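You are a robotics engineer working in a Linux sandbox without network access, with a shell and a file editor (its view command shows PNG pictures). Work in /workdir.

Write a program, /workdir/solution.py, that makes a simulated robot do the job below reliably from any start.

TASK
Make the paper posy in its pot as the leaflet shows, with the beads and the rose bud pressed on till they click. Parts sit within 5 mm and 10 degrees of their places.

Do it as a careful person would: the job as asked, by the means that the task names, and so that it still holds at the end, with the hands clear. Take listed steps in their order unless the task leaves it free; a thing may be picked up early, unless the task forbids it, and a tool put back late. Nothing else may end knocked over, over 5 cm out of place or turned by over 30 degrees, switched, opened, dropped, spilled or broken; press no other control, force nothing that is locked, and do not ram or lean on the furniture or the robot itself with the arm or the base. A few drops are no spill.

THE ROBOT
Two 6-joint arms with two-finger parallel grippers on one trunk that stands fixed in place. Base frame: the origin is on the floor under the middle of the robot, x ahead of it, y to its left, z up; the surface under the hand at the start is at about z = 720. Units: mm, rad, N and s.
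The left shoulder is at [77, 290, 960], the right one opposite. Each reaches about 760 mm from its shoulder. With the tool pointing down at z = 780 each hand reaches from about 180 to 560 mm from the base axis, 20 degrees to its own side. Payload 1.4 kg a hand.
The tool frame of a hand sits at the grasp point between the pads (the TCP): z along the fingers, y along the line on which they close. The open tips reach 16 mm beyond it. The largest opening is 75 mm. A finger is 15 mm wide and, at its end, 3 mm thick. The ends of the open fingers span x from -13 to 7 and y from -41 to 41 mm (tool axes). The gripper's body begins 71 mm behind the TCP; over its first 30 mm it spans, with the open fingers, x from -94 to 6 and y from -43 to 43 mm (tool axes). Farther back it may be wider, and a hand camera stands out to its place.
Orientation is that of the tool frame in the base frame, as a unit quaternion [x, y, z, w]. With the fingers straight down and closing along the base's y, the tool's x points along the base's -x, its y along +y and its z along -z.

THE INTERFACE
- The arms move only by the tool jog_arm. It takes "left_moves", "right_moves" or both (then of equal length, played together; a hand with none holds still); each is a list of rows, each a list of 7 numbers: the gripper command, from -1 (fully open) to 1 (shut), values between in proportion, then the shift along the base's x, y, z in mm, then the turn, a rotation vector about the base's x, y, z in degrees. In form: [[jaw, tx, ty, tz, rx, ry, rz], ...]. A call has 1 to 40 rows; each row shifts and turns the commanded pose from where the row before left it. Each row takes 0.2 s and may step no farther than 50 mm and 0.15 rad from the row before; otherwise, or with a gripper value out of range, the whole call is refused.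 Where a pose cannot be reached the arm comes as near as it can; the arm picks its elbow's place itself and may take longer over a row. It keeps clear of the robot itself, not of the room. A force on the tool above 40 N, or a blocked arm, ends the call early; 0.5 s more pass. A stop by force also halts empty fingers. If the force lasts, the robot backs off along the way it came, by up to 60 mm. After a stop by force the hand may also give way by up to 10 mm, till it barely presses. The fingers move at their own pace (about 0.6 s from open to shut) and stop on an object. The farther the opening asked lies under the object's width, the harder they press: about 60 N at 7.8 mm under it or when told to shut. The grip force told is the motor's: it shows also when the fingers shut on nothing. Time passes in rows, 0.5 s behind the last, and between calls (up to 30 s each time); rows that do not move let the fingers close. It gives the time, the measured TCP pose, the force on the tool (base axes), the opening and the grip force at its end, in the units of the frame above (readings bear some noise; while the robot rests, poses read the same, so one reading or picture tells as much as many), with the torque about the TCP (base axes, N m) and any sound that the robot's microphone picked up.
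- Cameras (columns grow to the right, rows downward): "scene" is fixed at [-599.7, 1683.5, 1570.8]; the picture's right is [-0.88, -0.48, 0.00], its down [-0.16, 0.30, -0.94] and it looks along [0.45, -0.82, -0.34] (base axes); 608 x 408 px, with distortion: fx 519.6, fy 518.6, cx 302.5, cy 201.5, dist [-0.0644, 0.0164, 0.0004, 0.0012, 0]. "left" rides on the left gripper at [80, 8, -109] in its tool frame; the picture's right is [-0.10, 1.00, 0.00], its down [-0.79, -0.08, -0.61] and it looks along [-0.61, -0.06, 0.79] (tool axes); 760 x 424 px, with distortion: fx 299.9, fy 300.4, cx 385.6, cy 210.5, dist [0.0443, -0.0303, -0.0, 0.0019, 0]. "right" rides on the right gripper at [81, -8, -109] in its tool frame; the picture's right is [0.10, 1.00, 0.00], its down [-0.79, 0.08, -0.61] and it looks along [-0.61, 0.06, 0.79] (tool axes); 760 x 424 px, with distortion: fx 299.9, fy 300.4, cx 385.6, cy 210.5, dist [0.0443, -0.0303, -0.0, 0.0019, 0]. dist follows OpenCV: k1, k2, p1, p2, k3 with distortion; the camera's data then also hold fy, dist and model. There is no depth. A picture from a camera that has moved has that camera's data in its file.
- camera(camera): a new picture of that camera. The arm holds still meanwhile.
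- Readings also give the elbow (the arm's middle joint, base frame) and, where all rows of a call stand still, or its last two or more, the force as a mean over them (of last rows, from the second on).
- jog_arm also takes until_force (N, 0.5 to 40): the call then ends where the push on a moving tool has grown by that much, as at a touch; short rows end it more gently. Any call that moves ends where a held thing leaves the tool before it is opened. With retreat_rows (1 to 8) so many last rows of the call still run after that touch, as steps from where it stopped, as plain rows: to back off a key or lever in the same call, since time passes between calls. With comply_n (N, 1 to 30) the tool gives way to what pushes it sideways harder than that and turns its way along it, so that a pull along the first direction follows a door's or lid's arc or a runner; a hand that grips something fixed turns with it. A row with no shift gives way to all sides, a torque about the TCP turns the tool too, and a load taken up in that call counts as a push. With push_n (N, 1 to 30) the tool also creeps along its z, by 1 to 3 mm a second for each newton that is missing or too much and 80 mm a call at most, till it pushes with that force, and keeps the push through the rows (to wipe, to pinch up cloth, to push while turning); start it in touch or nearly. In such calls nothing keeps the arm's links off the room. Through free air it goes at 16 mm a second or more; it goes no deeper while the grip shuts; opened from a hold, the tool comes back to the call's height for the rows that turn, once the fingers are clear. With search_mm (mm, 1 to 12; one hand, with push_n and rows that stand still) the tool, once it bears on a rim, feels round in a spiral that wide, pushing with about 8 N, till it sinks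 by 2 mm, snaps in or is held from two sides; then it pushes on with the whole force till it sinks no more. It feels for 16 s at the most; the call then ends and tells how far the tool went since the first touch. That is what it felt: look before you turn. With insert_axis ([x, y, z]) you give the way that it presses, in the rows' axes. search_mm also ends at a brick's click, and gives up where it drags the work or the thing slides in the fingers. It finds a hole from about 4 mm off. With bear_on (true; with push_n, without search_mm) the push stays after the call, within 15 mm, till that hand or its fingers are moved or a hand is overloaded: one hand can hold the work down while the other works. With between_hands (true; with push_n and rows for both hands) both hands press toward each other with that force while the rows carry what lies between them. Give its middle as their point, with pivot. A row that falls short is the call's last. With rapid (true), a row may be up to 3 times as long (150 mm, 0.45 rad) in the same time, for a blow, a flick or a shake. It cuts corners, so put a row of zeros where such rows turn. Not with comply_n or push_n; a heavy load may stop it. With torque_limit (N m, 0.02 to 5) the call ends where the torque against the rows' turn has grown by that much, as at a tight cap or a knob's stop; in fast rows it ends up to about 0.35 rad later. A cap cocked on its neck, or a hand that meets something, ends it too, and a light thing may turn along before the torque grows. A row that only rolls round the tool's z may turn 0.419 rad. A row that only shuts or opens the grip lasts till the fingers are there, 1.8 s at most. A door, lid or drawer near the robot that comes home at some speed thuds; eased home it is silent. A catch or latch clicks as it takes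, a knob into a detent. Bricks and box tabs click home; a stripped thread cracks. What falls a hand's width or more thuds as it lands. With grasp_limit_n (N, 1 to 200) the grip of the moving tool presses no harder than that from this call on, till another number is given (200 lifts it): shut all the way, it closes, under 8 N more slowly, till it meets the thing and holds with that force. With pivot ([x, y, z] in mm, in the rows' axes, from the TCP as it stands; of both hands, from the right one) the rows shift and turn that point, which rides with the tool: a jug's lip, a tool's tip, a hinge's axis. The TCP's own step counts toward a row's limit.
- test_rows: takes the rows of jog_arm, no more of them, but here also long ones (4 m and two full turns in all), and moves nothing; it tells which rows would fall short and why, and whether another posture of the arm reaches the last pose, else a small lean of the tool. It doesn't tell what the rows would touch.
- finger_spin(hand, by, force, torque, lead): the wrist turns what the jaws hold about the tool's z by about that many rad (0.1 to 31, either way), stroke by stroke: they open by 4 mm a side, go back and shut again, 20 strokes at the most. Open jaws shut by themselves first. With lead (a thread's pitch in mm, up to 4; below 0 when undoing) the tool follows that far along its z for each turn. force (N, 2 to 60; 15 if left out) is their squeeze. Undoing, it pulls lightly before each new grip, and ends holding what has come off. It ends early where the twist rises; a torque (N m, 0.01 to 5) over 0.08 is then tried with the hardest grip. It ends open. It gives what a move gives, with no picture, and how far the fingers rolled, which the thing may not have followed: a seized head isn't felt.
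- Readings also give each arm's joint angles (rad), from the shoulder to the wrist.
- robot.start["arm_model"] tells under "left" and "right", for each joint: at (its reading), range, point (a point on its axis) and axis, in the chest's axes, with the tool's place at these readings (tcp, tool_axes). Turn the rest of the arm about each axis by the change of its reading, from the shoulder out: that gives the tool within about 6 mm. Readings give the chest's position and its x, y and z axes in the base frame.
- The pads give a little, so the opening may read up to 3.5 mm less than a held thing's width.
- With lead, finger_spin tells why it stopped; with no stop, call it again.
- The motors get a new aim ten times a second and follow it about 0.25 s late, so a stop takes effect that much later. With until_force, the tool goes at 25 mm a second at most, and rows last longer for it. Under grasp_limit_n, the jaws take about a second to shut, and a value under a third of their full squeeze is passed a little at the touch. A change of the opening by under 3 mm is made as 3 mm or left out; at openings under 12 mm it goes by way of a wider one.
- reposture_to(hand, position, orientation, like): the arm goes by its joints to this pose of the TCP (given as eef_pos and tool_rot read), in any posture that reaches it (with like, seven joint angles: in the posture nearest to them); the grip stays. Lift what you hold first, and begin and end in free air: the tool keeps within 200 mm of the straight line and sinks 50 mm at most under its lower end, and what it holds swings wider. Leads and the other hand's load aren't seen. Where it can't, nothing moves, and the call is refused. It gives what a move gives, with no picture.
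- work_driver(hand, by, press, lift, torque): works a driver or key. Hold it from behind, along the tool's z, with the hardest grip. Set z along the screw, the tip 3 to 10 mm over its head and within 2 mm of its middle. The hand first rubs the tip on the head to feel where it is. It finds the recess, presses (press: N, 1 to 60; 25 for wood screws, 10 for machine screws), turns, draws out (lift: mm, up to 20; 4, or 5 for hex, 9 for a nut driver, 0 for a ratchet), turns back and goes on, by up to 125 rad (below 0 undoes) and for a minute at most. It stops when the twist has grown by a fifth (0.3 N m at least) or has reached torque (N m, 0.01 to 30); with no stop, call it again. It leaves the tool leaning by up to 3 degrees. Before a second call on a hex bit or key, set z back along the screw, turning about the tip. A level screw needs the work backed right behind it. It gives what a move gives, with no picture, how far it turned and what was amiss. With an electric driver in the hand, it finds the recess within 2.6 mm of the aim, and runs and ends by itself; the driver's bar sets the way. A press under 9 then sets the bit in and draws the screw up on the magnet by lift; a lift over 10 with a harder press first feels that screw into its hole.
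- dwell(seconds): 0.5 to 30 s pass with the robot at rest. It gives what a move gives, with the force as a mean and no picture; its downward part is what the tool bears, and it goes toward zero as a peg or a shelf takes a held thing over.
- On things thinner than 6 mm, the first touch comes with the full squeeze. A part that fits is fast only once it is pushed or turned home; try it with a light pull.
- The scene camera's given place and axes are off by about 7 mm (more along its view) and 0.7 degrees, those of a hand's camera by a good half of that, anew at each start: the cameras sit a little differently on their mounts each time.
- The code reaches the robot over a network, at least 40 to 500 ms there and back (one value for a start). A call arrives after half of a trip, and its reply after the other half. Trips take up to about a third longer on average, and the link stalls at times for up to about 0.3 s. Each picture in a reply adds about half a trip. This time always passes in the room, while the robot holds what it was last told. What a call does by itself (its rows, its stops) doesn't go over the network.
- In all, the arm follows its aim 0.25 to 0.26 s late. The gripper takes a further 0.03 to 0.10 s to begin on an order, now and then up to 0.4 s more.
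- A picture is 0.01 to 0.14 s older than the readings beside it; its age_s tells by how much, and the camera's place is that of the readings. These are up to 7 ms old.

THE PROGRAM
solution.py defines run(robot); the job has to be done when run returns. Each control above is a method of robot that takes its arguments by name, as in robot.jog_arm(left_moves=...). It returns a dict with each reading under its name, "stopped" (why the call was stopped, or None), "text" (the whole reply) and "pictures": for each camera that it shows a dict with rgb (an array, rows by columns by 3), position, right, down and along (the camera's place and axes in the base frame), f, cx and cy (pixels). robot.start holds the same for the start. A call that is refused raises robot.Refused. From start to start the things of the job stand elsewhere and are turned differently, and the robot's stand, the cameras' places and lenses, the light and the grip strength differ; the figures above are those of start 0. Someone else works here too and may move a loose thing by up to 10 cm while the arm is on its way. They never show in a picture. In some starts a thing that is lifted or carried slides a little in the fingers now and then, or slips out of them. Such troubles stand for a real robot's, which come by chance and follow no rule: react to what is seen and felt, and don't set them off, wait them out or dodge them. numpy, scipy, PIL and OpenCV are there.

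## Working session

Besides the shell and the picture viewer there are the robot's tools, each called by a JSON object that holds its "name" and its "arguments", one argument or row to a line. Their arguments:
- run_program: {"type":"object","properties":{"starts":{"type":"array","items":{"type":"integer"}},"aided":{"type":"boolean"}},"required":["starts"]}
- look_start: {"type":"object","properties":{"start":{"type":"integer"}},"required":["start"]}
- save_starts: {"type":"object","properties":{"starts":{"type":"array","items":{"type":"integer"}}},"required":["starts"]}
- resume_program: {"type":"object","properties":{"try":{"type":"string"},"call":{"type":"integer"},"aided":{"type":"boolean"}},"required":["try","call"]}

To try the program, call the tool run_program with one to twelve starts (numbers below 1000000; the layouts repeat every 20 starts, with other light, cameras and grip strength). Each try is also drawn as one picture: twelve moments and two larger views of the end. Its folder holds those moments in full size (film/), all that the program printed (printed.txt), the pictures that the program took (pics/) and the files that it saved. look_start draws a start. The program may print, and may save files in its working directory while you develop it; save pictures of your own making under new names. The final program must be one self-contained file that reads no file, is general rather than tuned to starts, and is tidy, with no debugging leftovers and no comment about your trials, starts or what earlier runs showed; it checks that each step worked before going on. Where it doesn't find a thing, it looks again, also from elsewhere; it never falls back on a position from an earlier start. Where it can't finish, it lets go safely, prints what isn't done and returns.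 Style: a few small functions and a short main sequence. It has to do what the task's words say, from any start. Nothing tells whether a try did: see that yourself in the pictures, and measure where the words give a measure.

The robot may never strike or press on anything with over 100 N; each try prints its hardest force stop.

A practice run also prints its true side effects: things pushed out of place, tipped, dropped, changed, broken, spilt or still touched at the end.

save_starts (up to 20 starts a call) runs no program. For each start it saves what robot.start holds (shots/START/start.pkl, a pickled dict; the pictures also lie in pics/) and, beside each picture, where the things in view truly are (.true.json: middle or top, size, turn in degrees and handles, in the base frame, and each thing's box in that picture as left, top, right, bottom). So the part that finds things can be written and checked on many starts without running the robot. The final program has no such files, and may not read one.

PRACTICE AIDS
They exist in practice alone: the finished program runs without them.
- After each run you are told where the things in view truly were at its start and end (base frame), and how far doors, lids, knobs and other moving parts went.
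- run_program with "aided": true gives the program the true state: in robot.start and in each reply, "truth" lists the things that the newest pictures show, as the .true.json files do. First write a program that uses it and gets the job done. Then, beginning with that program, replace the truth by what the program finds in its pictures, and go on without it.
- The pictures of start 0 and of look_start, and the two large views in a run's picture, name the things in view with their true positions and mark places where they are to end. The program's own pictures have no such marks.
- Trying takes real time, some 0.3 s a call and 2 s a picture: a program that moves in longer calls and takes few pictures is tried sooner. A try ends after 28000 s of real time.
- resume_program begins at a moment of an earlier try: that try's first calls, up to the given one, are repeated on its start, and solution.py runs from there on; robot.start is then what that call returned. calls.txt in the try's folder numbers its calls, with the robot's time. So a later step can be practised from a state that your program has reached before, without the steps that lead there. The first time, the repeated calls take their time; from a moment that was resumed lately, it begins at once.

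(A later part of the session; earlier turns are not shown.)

```bash
cd /workdir && ls dev dev/src tools runs && wc -l dev/src/*.py && cat dev/src/a_geometry.py dev/src/b_shapes.py
```

```text
dev:
base0.py
e1.py
e2.py
e3.py
e4.py
e5.py
kin0.py
src

dev/src:
a_geometry.py
b_shapes.py
c_vision.py
d_arm.py
e_calibrate.py

runs:
002_start1
003_start0
004_start0
005_start0
006_start0
006_start1
006_start2
007_start0
008_start3
009_start0
010_start0

tools:
__pycache__
anch.py
b_shapes_old.py
ba.py
c_vision_old.py
fitm.py
fric.py
geo.py
kba.py
kincheck.py
lib.py
sf.py
sheet.py
survey.py
   74 dev/src/a_geometry.py
  129 dev/src/b_shapes.py
  206 dev/src/c_vision.py
  184 dev/src/d_arm.py
  146 dev/src/e_calibrate.py
  739 total
"""Makes the paper posy of the leaflet: three leaves, three stems with a flower and a bead each, and the rose."""
import functools
import itertools

import cv2
import numpy as np
from scipy.linalg import block_diag
from scipy.sparse import bsr_matrix, coo_matrix
from scipy.sparse.csgraph import connected_components
from scipy.spatial import cKDTree
from scipy.spatial.transform import Rotation

DEG = np.pi / 180
X, Y, Z = np.eye(3)


# ---------------------------------------------------------------- poses (4 x 4 matrices, mm)

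def unit(v):
    return v / np.maximum(np.linalg.norm(v, axis=-1, keepdims=True), 1e-12)


def pose(place=(0, 0, 0), axes=None):
    t = np.eye(4)
    t[:3, 3] = place
    if axes is not None:
        t[:3, :3] = axes
    return t


def shift(x=0.0, y=0.0, z=0.0):
    return pose((x, y, z))


def turn(vector):
    """A turn about the origin by a rotation vector (rad)."""
    return pose(axes=cv2.Rodrigues(np.asarray(vector, float))[0])


def about(axis, degrees):
    return turn(axis * degrees * DEG)


def inverse(t):
    return pose(-t[:3, :3].T @ t[:3, 3], t[:3, :3].T)


def carry(t, points):
    return np.asarray(points) @ t[:3, :3].T + t[:3, 3]


def displace(twist):
    return pose(twist[:3], turn(twist[3:])[:3, :3])


def nudge(t, twist):
    """The pose shifted by twist[:3] and turned about its own origin by twist[3:], both in the outer axes."""
    return pose(t[:3, 3] + twist[:3], turn(twist[3:])[:3, :3] @ t[:3, :3])


def twist_between(a, b):
    return np.r_[b[:3, 3] - a[:3, 3], Rotation.from_matrix(b[:3, :3] @ a[:3, :3].T).as_rotvec()]


def angle_between(u, v):
    return np.arccos(np.clip(unit(u) @ unit(v), -1, 1)) / DEG


def grid_of(*axes):
    return np.stack(np.meshgrid(*axes, indexing="ij"), -1)


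def ramp(value, low, high):
    return np.clip((value - low) / (high - low), 0, 1)


# ---------------------------------------------------------------- shapes

RED, GREEN, YELLOW, PALE, DARK, WOOD = range(6)


class Shape:
    """A mesh of coloured pieces; each piece is a grid of points whose rows are closed loops."""

    def __init__(self, *pieces):
        self.corners = np.concatenate([grid.reshape(-1, 3) for grid, _ in pieces])
        faces, colours, first = [], [], 0
        for grid, colour in pieces:
            here = first + np.arange(grid.size // 3).reshape(grid.shape[:2])
            onward = np.roll(here, -1, 1)
            for triple in ((here[:-1], onward[:-1], onward[1:]), (here[:-1], onward[1:], here[1:])):
                faces.append(np.stack(triple, -1).reshape(-1, 3))
                colours.append(np.repeat(np.broadcast_to(colour, len(grid) - 1), grid.shape[1]))
            first += here.size
        self.faces, self.colours = np.concatenate(faces), np.concatenate(colours)
        meeting = {}
        for number, face in enumerate(self.faces.tolist()):
            for edge in itertools.combinations(sorted(face), 2):
                meeting.setdefault(edge, []).append(number)
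        self.edges = np.array(list(meeting))
        self.sides = np.array([(numbers[0], numbers[-1]) for numbers in meeting.values()])
        a, b, c = np.moveaxis(self.corners[self.faces], 1, 0)
        normals = unit(np.cross(b - a, c - a))
        one, other = self.sides.T
        self.sharp = ((one == other) | (self.colours[one] != self.colours[other])
                      | ((normals[one] * normals[other]).sum(1) < 0.65))

    def triangles(self, t):
        return carry(t, self.corners)[self.faces]

    def skin(self):
        """Points some 2.5 mm apart, all over the surface."""
        points = []
        for a, b, c in self.corners[self.faces]:
            u, v = (np.linspace(0, 1, int(np.linalg.norm(edge) / 2) + 2)[:, None] for edge in (b - a, c - b))
            points.append((a + u[:, None] * (b - a + v * (c - b))).reshape(-1, 3))
        points = np.concatenate(points)
        return points[np.unique(np.round(points / 2.5), axis=0, return_index=True)[1]]


def lathe(profile, steps=20):
    """The grid of a profile of (radius, height) pairs, turned about z."""
    radius, height = np.array(profile, float).T
    angle = np.arange(steps) * 2 * np.pi / steps
    radius = np.maximum(radius, 0.01) * 2 / (1 + np.cos(np.pi / steps))
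    return np.dstack([np.outer(radius, np.cos(angle)), np.outer(radius, np.sin(angle)), np.outer(height, np.ones(steps))])


def boxes(sections):
    """The grid through rectangles given as (x from, x to, y from, y to, z)."""
    return np.array([[(a, c, z), (b, c, z), (b, d, z), (a, d, z)] for a, b, c, d, z in sections], float)


def petals(count, foot, bend, tip, notch, bluntness):
    """A bowl along the curve foot, bend, tip (radius, height), with its edge cut into petals down to notch."""
    across = np.tile([0, 0.25, 0.5, 0.75, 1, 0.75, 0.5, 0.25], count)
    s = np.linspace(0, 1, 5)[:, None, None] * (1 - (1 - notch) * across ** bluntness)[:, None]
    radius, height = np.moveaxis((1 - s) ** 2 * foot + 2 * s * (1 - s) * bend + s ** 2 * tip, -1, 0)
    angle = np.arange(len(across)) * 2 * np.pi / len(across)
    return np.dstack([radius * np.cos(angle), radius * np.sin(angle), height])
def bowl(colour, hub_height, *petal_form):
    hub = lathe([(7, 0), (7, hub_height), (2.2, hub_height), (2.2, 0)], 16)
    return Shape((petals(*petal_form), colour), (hub, [colour, colour, DARK]))


def stem(collar, length):
    profile = [(0, 0), (3, 0), (3, collar - 8), (7, collar), (1.8, collar), (1.8, length - 2), (0.8, length), (0, length)]
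    return Shape((lathe(profile, 14), [GREEN] * 4 + [PALE] * 3))


def leaf():
    outline = [(0, 0), (4, 0), (4, 34), (8.8, 40), (13.8, 50), (16.2, 60), (16.1, 70), (14.1, 80), (10.7, 90), (6.3, 100),
               (0.2, 112.3)]
    return Shape((boxes([(-1, 1, -half, half, z) for half, z in outline]), GREEN))


def bead():
    latitude = np.linspace(-0.9, np.pi / 2, 9)
    return Shape((lathe([(0, 0), *zip(7.6 * np.cos(latitude), 5.95 + 7.6 * np.sin(latitude))], 16), YELLOW))


# The mouths of the pot's sockets, z pointing out of them.
MIDDLE_SOCKET = shift(z=85)
ROUND_SOCKETS = [about(Z, 120 * k) @ shift(28.7, 0, 83.1) @ about(Y, 23.2) for k in range(3)]
FLAT_SOCKETS = [about(Z, 120 * k + 60) @ shift(43.2, 0, 78.5) @ about(Y, 44) for k in range(3)]


def pot():
    body = lathe([(36.4, 0), (47.1, 50.9), (50, 50.9), (50, 60), (44.7, 60), (0, 60)], 36)
    tube = lathe([(5.8, -28), (5.8, 0), (4.05, 0), (4.05, -12)], 14)
    sleeve = boxes([(-a, a, -b, b, z) for a, b, z in ((3.3, 6.45, -30), (3.3, 6.45, 0), (1.43, 4.47, 0), (1.43, 4.47, -12))])
    return Shape((body, [PALE] * 4 + [GREEN]), *[(carry(t, tube), GREEN) for t in (MIDDLE_SOCKET, *ROUND_SOCKETS)],
                 *[(carry(t, sleeve), GREEN) for t in FLAT_SOCKETS])


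def racks():
    return Shape(*[(boxes([(-a, a, y - 95, y + 95, 0), (-a, a, y - 95, y + 95, 27.2), (0, 0, y, y, 27.2)]), WOOD)
                   for a, y in ((18.1, -200), (20.1, 200))])


FINGER = np.array([(-5.9, 5.8, 0.2, 3, 14.9), (-28, 5.8, 0.8, 7.6, -10.6), (-43.6, 6, 2, 14.2, -27.5),
                   (-61.5, 6.2, 3.7, 20.7, -43.6), (-90, 7, 3.7, 24, -48), (-90, 7, 3.7, 24, -62)])


@functools.lru_cache(None)
def gripper(opening):
    finger = boxes([FINGER[0] * [1, 1, 0, 0, 1], *FINGER]) + Y * opening / 2
    body = boxes([(-44, -44, 0, 0, -60), (-94, 8, -52, 52, -60), (-94, 8, -52, 52, -86), (-76, -12, -32, 32, -86),
                  (-76, -12, -32, 32, -190)])
    return Shape((finger, DARK), (finger * [1, -1, 1], DARK), (body, DARK))


POT, RACKS, LEAF, BEAD = pot(), racks(), leaf(), bead()
SHORT_STEM, LONG_STEM = stem(75, 89), stem(102, 130)
FLOWER = bowl(PALE, 5, 6, (5, 0), (17.9, 7.2), (23.7, 16.9), 0.39, 1.12)
CALYX = bowl(GREEN, 3.5, 5, (5, 0), (20.4, 0), (26.4, 9.3), 0.28, 1.14)
LARGE_CUP = bowl(RED, 4, 5, (2, 0), (26.4, -0.5), (28.5, 25.8), 0.88, 1.9)
MIDDLE_CUP = bowl(RED, 4, 5, (4.2, 0), (21.7, 2), (20.85, 25.6), 0.89, 2.3)
SMALL_CUP = bowl(RED, 4, 4, (4, 0), (14.3, -0.4), (14.3, 24.3), 0.91, 1.9)
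BUD = Shape((lathe([(0, 0), (7.1, 0), (8.3, 1.2), (8.3, 24), (5.1, 27.2), (0, 27.2)], 16), RED))
```

```bash
cd /workdir && cat dev/src/c_vision.py dev/src/d_arm.py
```

```text
# ---------------------------------------------------------------- pictures

class View:
    """A picture with its lens, the pose of its camera and a soft map for each colour."""

    def __init__(self, picture, camera, jaws=np.zeros((0, 3, 3))):
        self.lens = np.array([[picture["f"], 0, picture["cx"]],
                              [0, picture.get("fy", picture["f"]), picture["cy"]], [0, 0, 1]])
        self.distortion = np.array(picture.get("dist", np.zeros(5)), float)
        self.camera = camera
        self.jaws = jaws
        self.raw = picture["rgb"]
        rgb = self.raw.astype(np.float32)
        coarse = rgb[::6, ::6].reshape(-1, 3) + 1
        self.rgb = rgb / np.median(coarse / coarse.mean(1, keepdims=True), axis=0)
        r, g, b = cv2.split(cv2.GaussianBlur(self.rgb, (0, 0), 0.6))
        total = r + g + b + 30
        self.maps = np.dstack([
            ramp((r - np.maximum(g, b)) / total, 0.14, 0.26),
            ramp((g - np.maximum(r, b)) / total, 0.015, 0.055),
            ramp((g - b) / total, 0.17, 0.25) * ramp((r - g) / total, -0.04, 0.0),
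            ramp(np.minimum(np.minimum(r, g), b), 40, 200),
            1 - ramp(np.maximum(np.maximum(r, g), b), 50, 140),
            ramp((g - b) / total, 0.04, 0.07) * ramp((r - g) / total, 0.02, 0.045)]).astype(np.float32)
        self.size = np.array(rgb.shape[1::-1])

    @property
    def eye(self):
        return self.camera[:3, 3]

    def depth(self, points):
        return (points - self.eye) @ self.camera[:3, 2]

    def project(self, points):
        p = (np.asarray(points) - self.eye) @ self.camera[:3, :3]
        x, y = np.moveaxis(np.clip(p[..., :2] / np.maximum(p[..., 2:], 1), -1.7, 1.7), -1, 0)
        k1, k2, p1, p2, k3 = self.distortion
        s = x * x + y * y
        bulge = 1 + np.polyval([k3, k2, k1, 0], np.minimum(s, 2.5))
        bent = np.stack([x * bulge + 2 * p1 * x * y + p2 * (s + 2 * x * x),
                         y * bulge + 2 * p2 * x * y + p1 * (s + 2 * y * y)], -1)
        return bent * self.lens[[0, 1], [0, 1]] + self.lens[:2, 2]

    def slopes(self, pixels):
        """Where the pixels' rays cross the plane one unit before the camera."""
        pixels = np.asarray(pixels, float).reshape(-1, 1, 2)
        return cv2.undistortPointsIter(pixels, self.lens, self.distortion, None, None, (3, 12, 1e-6))[:, 0]

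    def rays(self, pixels):
        slopes = self.slopes(pixels)
        return unit(np.c_[slopes, np.ones(len(slopes))] @ self.camera[:3, :3].T)

    def on_level(self, pixels, height):
        rays = self.rays(pixels)
        return self.eye + rays * ((height - self.eye[2]) / np.minimum(rays[:, 2:], -1e-3))

    def holds(self, pixels, border=2):
        return ((pixels > border) & (pixels < self.size - 1 - border)).all(-1)

    def sample(self, image, pixels):
        grid = pixels.reshape(len(pixels), -1, 2).astype(np.float32)
        planes = [cv2.remap(plane, grid, None, cv2.INTER_LINEAR, borderMode=cv2.BORDER_REPLICATE)
                  for plane in cv2.split(image)]
        return np.stack(planes, -1).reshape(*pixels.shape[:-1], -1)


def cast(triangles, eye, rays):
    """Distance to the first triangle on each ray, and that triangle's number (-1 for none)."""
    a, b, c = np.moveaxis(triangles - eye, 1, 0)
    sides = np.stack([np.cross(b, c), np.cross(c, a), np.cross(a, b)])
    volume = (sides[0] * a).sum(1)
    sides = (sides / np.where(abs(volume) < 1e-6, 1e-6, volume)[:, None]).astype(np.float32)
    u, v, w = sides @ rays.T.astype(np.float32)
    nearness = (u + v + w) * ((u >= 0) & (v >= 0) & (w >= 0) & (abs(volume) >= 1e-6)[:, None])
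    first = nearness.argmax(0)
    nearest = nearness[first, np.arange(len(rays))]
    return 1 / np.maximum(nearest, 1e-9), np.where(nearest > 0, first, -1)


def hidden(view, points, screens):
    """Tells the points that lie behind the view's own fingers or behind the given triangles."""
    blinds = np.concatenate([view.jaws, *screens])
    pixels, outlines = view.project(points), view.project(blinds)
    near = ((outlines.max(1) > pixels.min(0) - 15) & (outlines.min(1) < pixels.max(0) + 15)).all(1)
    if not near.any():
        return np.zeros(len(points), bool)
    return cast(blinds[near], view.eye, unit(points - view.eye))[0] < np.linalg.norm(points - view.eye, axis=1)


class Outline:
    """Points on those edges of a placed shape that a view shows, with the colours on either side."""

    def __init__(self, shape, corners, view, screens=(), spacing=2.5):
        triangles = corners[shape.faces]
        normals = np.cross(triangles[:, 1] - triangles[:, 0], triangles[:, 2] - triangles[:, 0])
        facing = (normals * (triangles[:, 0] - view.eye)).sum(1) > 0
        edges = shape.edges[shape.sharp | (facing[shape.sides[:, 0]] != facing[shape.sides[:, 1]])]
        ends = view.project(corners)[edges]
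        lengths = np.linalg.norm(ends[:, 1] - ends[:, 0], axis=1) * view.holds(ends, -150).all(1)
        run = np.cumsum(lengths)
        marks = np.arange(spacing / 2, run[-1], spacing)
        which = np.searchsorted(run, marks)
        self.edges, self.share = edges[which], 1 - ((run[which] - marks) / lengths[which])[:, None]
        self.normal = unit(ends[which, 1] - ends[which, 0])[:, ::-1] * [1, -1]
        self.colours = np.zeros((len(marks), 2), int)
        self.view = view
        self.keep(view.holds(self.pixels(corners), 3) & (view.depth(self.points(corners)) > 30))
        if len(self.edges):
            self.keep(self.visible(shape, corners, screens))

    def visible(self, shape, corners, screens):
        points, pixels, count = self.points(corners), self.pixels(corners), len(self.edges)
        eye = self.view.eye
        reach = np.linalg.norm(points - eye, axis=1)
        beside = self.view.rays(np.r_[pixels - 1.2 * self.normal, pixels + 1.2 * self.normal])
        distance, face = cast(corners[shape.faces], eye, np.r_[beside, unit(points - eye)])
        self.colours = np.where(face >= 0, shape.colours[face], -1)[:2 * count].reshape(2, -1).T
        covered = hidden(self.view, eye + beside * np.tile(reach, 2)[:, None], screens).reshape(2, -1).any(0)
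        return (distance[2 * count:] > reach - 0.8) & ~covered & (self.colours.max(1) >= 0)

    def keep(self, mask):
        self.edges, self.share = self.edges[mask], self.share[mask]
        self.normal, self.colours = self.normal[mask], self.colours[mask]

    def points(self, corners):
        return corners[self.edges[:, 0]] * (1 - self.share) + corners[self.edges[:, 1]] * self.share

    def pixels(self, corners):
        return self.view.project(self.points(corners))

    def profile(self, corners, steps):
        """Across each point: how sharply the picture changes, and how well the change suits the colours."""
        across = self.pixels(corners)[:, None] + steps[:, None] * self.normal[:, None]
        along = (self.normal[:, ::-1] * [1, -1])[:, None]
        rgb = sum(self.view.sample(self.view.rgb, across + k * along) for k in (-1, 0, 1)) / 3
        change = np.linalg.norm(np.roll(rgb, -1, 1) - np.roll(rgb, 1, 1), axis=2)
        change = cv2.GaussianBlur(change, (5, 1), 0.9)
        maps = self.view.sample(self.view.maps, across)
        drop = np.roll(maps, 3, 1) - np.roll(maps, -3, 1)
        drop = np.dstack([drop, np.zeros(drop.shape[:2])])
        rows = np.arange(len(drop))
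        suits = drop[rows, :, self.colours[:, 0]] - drop[rows, :, self.colours[:, 1]]
        suits = np.where((self.colours[:, 0] == self.colours[:, 1])[:, None], 0.45, np.clip(0.15 + 1.5 * suits, 0, 1))
        contrast = change / (rgb.mean(2) + 25)
        return change, suits * ramp(contrast, 0.02, 0.22)

    def search(self, corners, span):
        """Sets, for each point, where the picture's edge lies within span pixels and how sure that is."""
        if not len(self.edges):
            self.goal = self.weight = np.zeros(0)
            return
        steps = np.arange(-span - 1.5, span + 1.6, 0.5)
        change, merit = self.profile(corners, steps)
        peak = (change >= np.roll(change, 1, 1)) & (change > np.roll(change, -1, 1)) & (abs(steps) <= span)
        best = (merit * peak * np.exp(-0.7 * (steps / span) ** 2)).argmax(1)
        rows = np.arange(len(best))
        before, top, after = (change[rows, (best + k) % len(steps)] for k in (-1, 0, 1))
        offset = steps[best] + 0.25 * np.clip((after - before) / np.maximum(2 * top - before - after, 1e-6), -1, 1)
        self.goal = (self.pixels(corners) * self.normal).sum(1) + offset
        self.weight = (merit * peak)[rows, best]

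    def misfit(self, corners):
        return (self.pixels(corners) * self.normal).sum(1) - self.goal


class Fit:
    """Moves shapes onto their edges in pictures. A sighting is (shape, view, place, screens): place(x) is the shape's
    pose and screens are triangles that may hide it. x starts at 0 and is about sigma at most."""

    def __init__(self, sightings, sigma, spans=(5, 3, 2, 1.5), start=None):
        self.sightings, self.sigma = sightings, np.asarray(sigma, float)
        self.x = np.zeros(len(sigma)) if start is None else np.array(start, float)
        for span in spans:
            self.outlines = [Outline(shape, corners, view, screens)
                             for (shape, view, _, screens), corners in zip(sightings, self.corners(self.x))]
            for outline, corners in zip(self.outlines, self.corners(self.x)):
                outline.search(corners, span)
            self.settle(span)

    def corners(self, x):
        return [carry(place(x), shape.corners) for shape, _, place, _ in self.sightings]

    def misfit(self, x):
        return np.concatenate([outline.misfit(corners) for outline, corners in zip(self.outlines, self.corners(x))])

    def settle(self, span):
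        merit = np.concatenate([outline.weight for outline in self.outlines])
        error = self.misfit(self.x)
        slope = np.array([(self.misfit(self.x + d) - error) / d.sum() for d in np.diag(self.sigma * 1e-3)]).T
        step = np.zeros(len(self.x))
        for scale in np.geomspace(span, max(span / 4, 0.45), 6):
            weight = merit / (1 + ((error + slope @ step) / scale) ** 2) ** 2 / max(scale, 0.7) ** 2
            self.spread = np.linalg.inv(slope.T * weight @ slope + np.diag(self.sigma ** -2))
            step = -self.spread @ (slope.T * weight @ error + self.x / self.sigma ** 2)
        self.x = self.x + step
        agree = merit * (abs(error + slope @ step) < 0.9)
        self.counts = np.array([len(outline.weight) for outline in self.outlines])
        self.votes = np.array([share.sum() for share in np.split(agree, np.cumsum(self.counts)[:-1])])

    def support(self, which=slice(None)):
        """The share of the expected edges that the pictures bear out."""
        return self.votes[which].sum() / (self.counts[which].sum() + 10)


# ---------------------------------------------------------------- the arms

LINKS = [shift(), shift(x=20), shift(z=264), shift(245, 0, 60), shift(z=-74), shift()]
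AXES = np.array([Z, Y, Y, Y, X, Z])
STRAIGHT = np.array([0, 0, 1, 1, 1, 0]) * np.pi / 2
DOWN = about(Y, 180)
FLANGE = DOWN @ shift(44, 0, 166.3)
LOWEST = np.array([-2.5, -1.5, 0.36, -1.52, 0.05, -2.04])
HIGHEST = np.array([2.5, 2.04, 3.0, 1.52, 3.09, 2.04])
WEIGHTS = np.array([0, 14.4, 9.6, 4.5, 3.4, 6.9])
CENTRES = np.array([(0, 0, 0, 1), (0, 0, 132, 1), (122, 0, 30, 1), (0, 0, -74, 1), (0, 0, -20, 1), (-5, 0, -75, 1)])
SAG = np.array([0, 0.055, 0, 0.4, 1.0, 0]) * DEG                  # rad per N m that the readings don't show
GIVE = 1 / np.array([70, 70, 52, 15, 12, 12])                     # rad per N m between order and reading
FRICTION = np.array([3, 5.5, 5.5, 4.5, 4, 4]) / 1000              # rad that a moving joint trails its order
PLAY = 0.0023                                                     # rad of backlash each way in the first joint


def foot_of(side):
    return shift(60, -300 * side, 960)


def senses(side):
    return np.array([side, 1, 1, 1, -side, -side])


def frames(side, joints):
    """The poses of an arm's six links and of its tool, for one or many sets of joint angles."""
    t, chain = foot_of(side), []
    for link, axis, angle in zip(LINKS, AXES, np.moveaxis((joints - STRAIGHT) * senses(side), -1, 0)):
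        k = pose(axes=np.cross(np.eye(3), axis)) - np.diag([0, 0, 0, 1])
        t = t @ link @ (np.eye(4) + np.multiply.outer(np.sin(angle), k) + np.multiply.outer(1 - np.cos(angle), k @ k))
        chain.append(t)
    return np.stack(chain + [t @ FLANGE], -3)


def joints_for(side, tool):
    """The joint angles for one or many poses of the tool; nan where the arm is too short."""
    wrist = inverse(foot_of(side)) @ tool @ inverse(FLANGE)
    ahead, aside, up = np.moveaxis(wrist[..., :3, 3], -1, 0)
    swing = np.arctan2(aside, ahead)
    outward, across = (np.cos(a)[..., None] * wrist[..., 0, :3] + np.sin(a)[..., None] * wrist[..., 1, :3]
                       for a in (swing, swing + np.pi / 2))
    pitch = np.arctan2(outward[..., 2], wrist[..., 2, 2])
    x, z = np.hypot(ahead, aside) - 20 + 74 * np.sin(pitch), up + 74 * np.cos(pitch)
    span, upper, fore = np.hypot(x, z), 264, np.hypot(245, 60)
    with np.errstate(invalid="ignore"):
        shoulder = np.arctan2(x, z) - np.arccos((upper ** 2 + span ** 2 - fore ** 2) / (2 * upper * span))
        elbow = np.pi - np.arccos((upper ** 2 + fore ** 2 - span ** 2) / (2 * upper * fore)) + np.arctan2(60, 245)
    return np.stack([side * swing, shoulder, elbow, pitch + np.pi - shoulder - elbow,
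                     np.pi / 2 + side * np.arcsin(np.clip(across[..., 2], -1, 1)),
                     -side * np.arctan2(across[..., 0], across[..., 1])], -1)


def levers(side, chain, points):
    """How points (one for each link, or one for all) move per radian of each joint: joint, point, xyz."""
    axes = np.einsum("jab,jb->ja", chain[:6, :3, :3], AXES) * senses(side)[:, None]
    return np.cross(axes[:, None], np.atleast_2d(points) - chain[:6, None, :3, 3])


def weight_torques(side, joints):
    chain = frames(side, joints)
    centres = np.einsum("jab,jb->ja", chain[:6, :3], CENTRES)
    return -np.triu(levers(side, chain, centres)[..., 2]) @ WEIGHTS / 1000


class Arm:
    """Where an arm truly is, by its readings and its calibrated errors, and the orders that take it elsewhere."""

    def __init__(self, name, start):
        self.name, self.side = name, 1 if name == "right" else -1
        self.errors = np.array([np.zeros(6), SAG, np.zeros(6), np.zeros(6)])   # joints, sag, camera mount, arm's foot
        self.play, self.swing, self.bias, self.jaw, self.load = 0.0, None, np.zeros(6), -1.0, None
        self.read(start)
        self.order = self.motors
        picture = start["pictures"][name]
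        axes = Rotation.from_matrix(np.transpose([picture["right"], picture["down"], picture["along"]])).as_matrix()
        self.given_mount = inverse(frames(self.side, self.motors)[-1]) @ pose(picture["position"], axes)

    def read(self, reply):
        axes = Rotation.from_quat(reply[self.name + "_tool_rot"]).as_matrix()
        self.motors = joints_for(self.side, pose(reply[self.name + "_eef_pos"], axes))
        self.opening = reply[self.name + "_width"]
        self.force = np.array(reply.get(self.name + "_mean force", reply[self.name + "_force"]))
        self.take_up_play(self.motors[0])

    def take_up_play(self, swing):
        if self.swing is not None:
            self.play = np.clip(self.play - (swing - self.swing), -PLAY, PLAY)
        self.swing = swing

    @property
    def posture(self):
        """The readings with the backlash, and the torques that the arm's weight puts on its joints."""
        return self.motors + np.eye(6)[0] * self.play, weight_torques(self.side, self.motors)

    def true_joints(self, readings, torques):
        return readings + self.errors[0] + self.errors[1] * torques

    @property
    def joints(self):
        return self.true_joints(*self.posture)

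    @property
    def footing(self):
        return foot_of(self.side) @ displace(self.errors[3]) @ inverse(foot_of(self.side))

    @property
    def mount(self):
        return nudge(self.given_mount, self.errors[2])

    def tool_at(self, joints):
        return self.footing @ frames(self.side, joints)[..., -1, :, :]

    @property
    def tool(self):
        return self.tool_at(self.joints)

    def reach(self, tool):
        return joints_for(self.side, inverse(self.footing) @ tool)

    def slack(self, joints):
        """How far the nearest joint is from its limit (rad); -1 out of reach."""
        motors = joints - self.errors[0]
        return np.nan_to_num(np.minimum(motors - LOWEST, HIGHEST - motors).min(-1), nan=-1)

    def motors_for(self, joints):
        rough = joints - self.errors[0]
        return rough - self.errors[1] * weight_torques(self.side, rough)

    def deflection(self, force, point):
        """The angles by which the orders must lead for the arm to exert this force at this point."""
        return GIVE * (levers(self.side, self.footing @ frames(self.side, self.joints), point)[:, 0] @ force) / 1000

    def rows_to(self, orders):
        tools = frames(self.side, np.array([self.order, *orders]))[:, -1]
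        self.order = orders[-1]
        return [[self.jaw, *map(float, twist_between(a, b) / [1, 1, 1, DEG, DEG, DEG])] for a, b in zip(tools, tools[1:])]


class Trouble(Exception):
    """A step has gone wrong."""


class Robot:
    """The two arms and the calls that move them."""

    def __init__(self, link):
        self.link, self.clicks = link, 0
        self.arms = self.right, self.left = Arm("right", link.start), Arm("left", link.start)

    def other(self, arm):
        return self.left if arm is self.right else self.right

    def jog(self, arm, rows, **options):
        for first in range(0, len(rows), 40):
            reply = self.link.jog_arm(**{arm.name + "_moves": rows[first:first + 40]}, **options)
            for each in self.arms:
                each.read(reply)
            self.clicks += "click" in reply["text"].lower()
            if reply["stopped"] or "out of reach" in reply["text"]:
                arm.order, arm.bias = arm.motors, np.zeros(6)
                raise Trouble(f"the {arm.name} arm was stopped: {reply['stopped'] or 'out of reach'}")

    def follow(self, arm, path, lead=0.0, rest=1):
        """Runs through a list of true joint angles, one a row, with the orders ahead by friction, backlash and lead."""
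        steps = np.diff([arm.joints, *path], axis=0)
        headings = np.clip(steps / 0.002, -1, 1)
        trail = FRICTION * FORWARD + np.eye(6)[0] * PLAY
        orders = [arm.motors_for(joints) + trail * heading + arm.bias + lead for joints, heading in zip(path, headings)]
        for joints in path:
            if abs(joints[0] - path[-1][0]) > 4 * PLAY:
                arm.take_up_play(joints[0] - arm.errors[0, 0])
        self.jog(arm, arm.rows_to(orders) + [[arm.jaw, 0, 0, 0, 0, 0, 0]] * rest)

    def look(self, arm):
        picture = self.link.camera(camera=arm.name)["pictures"][arm.name]
        view = View(picture, arm.tool @ arm.mount, gripper(round(arm.opening)).triangles(arm.tool))
        view.arm, view.posture, view.tool, view.picture = arm, arm.posture, arm.tool, picture
        return view


FORWARD = 0.8
```

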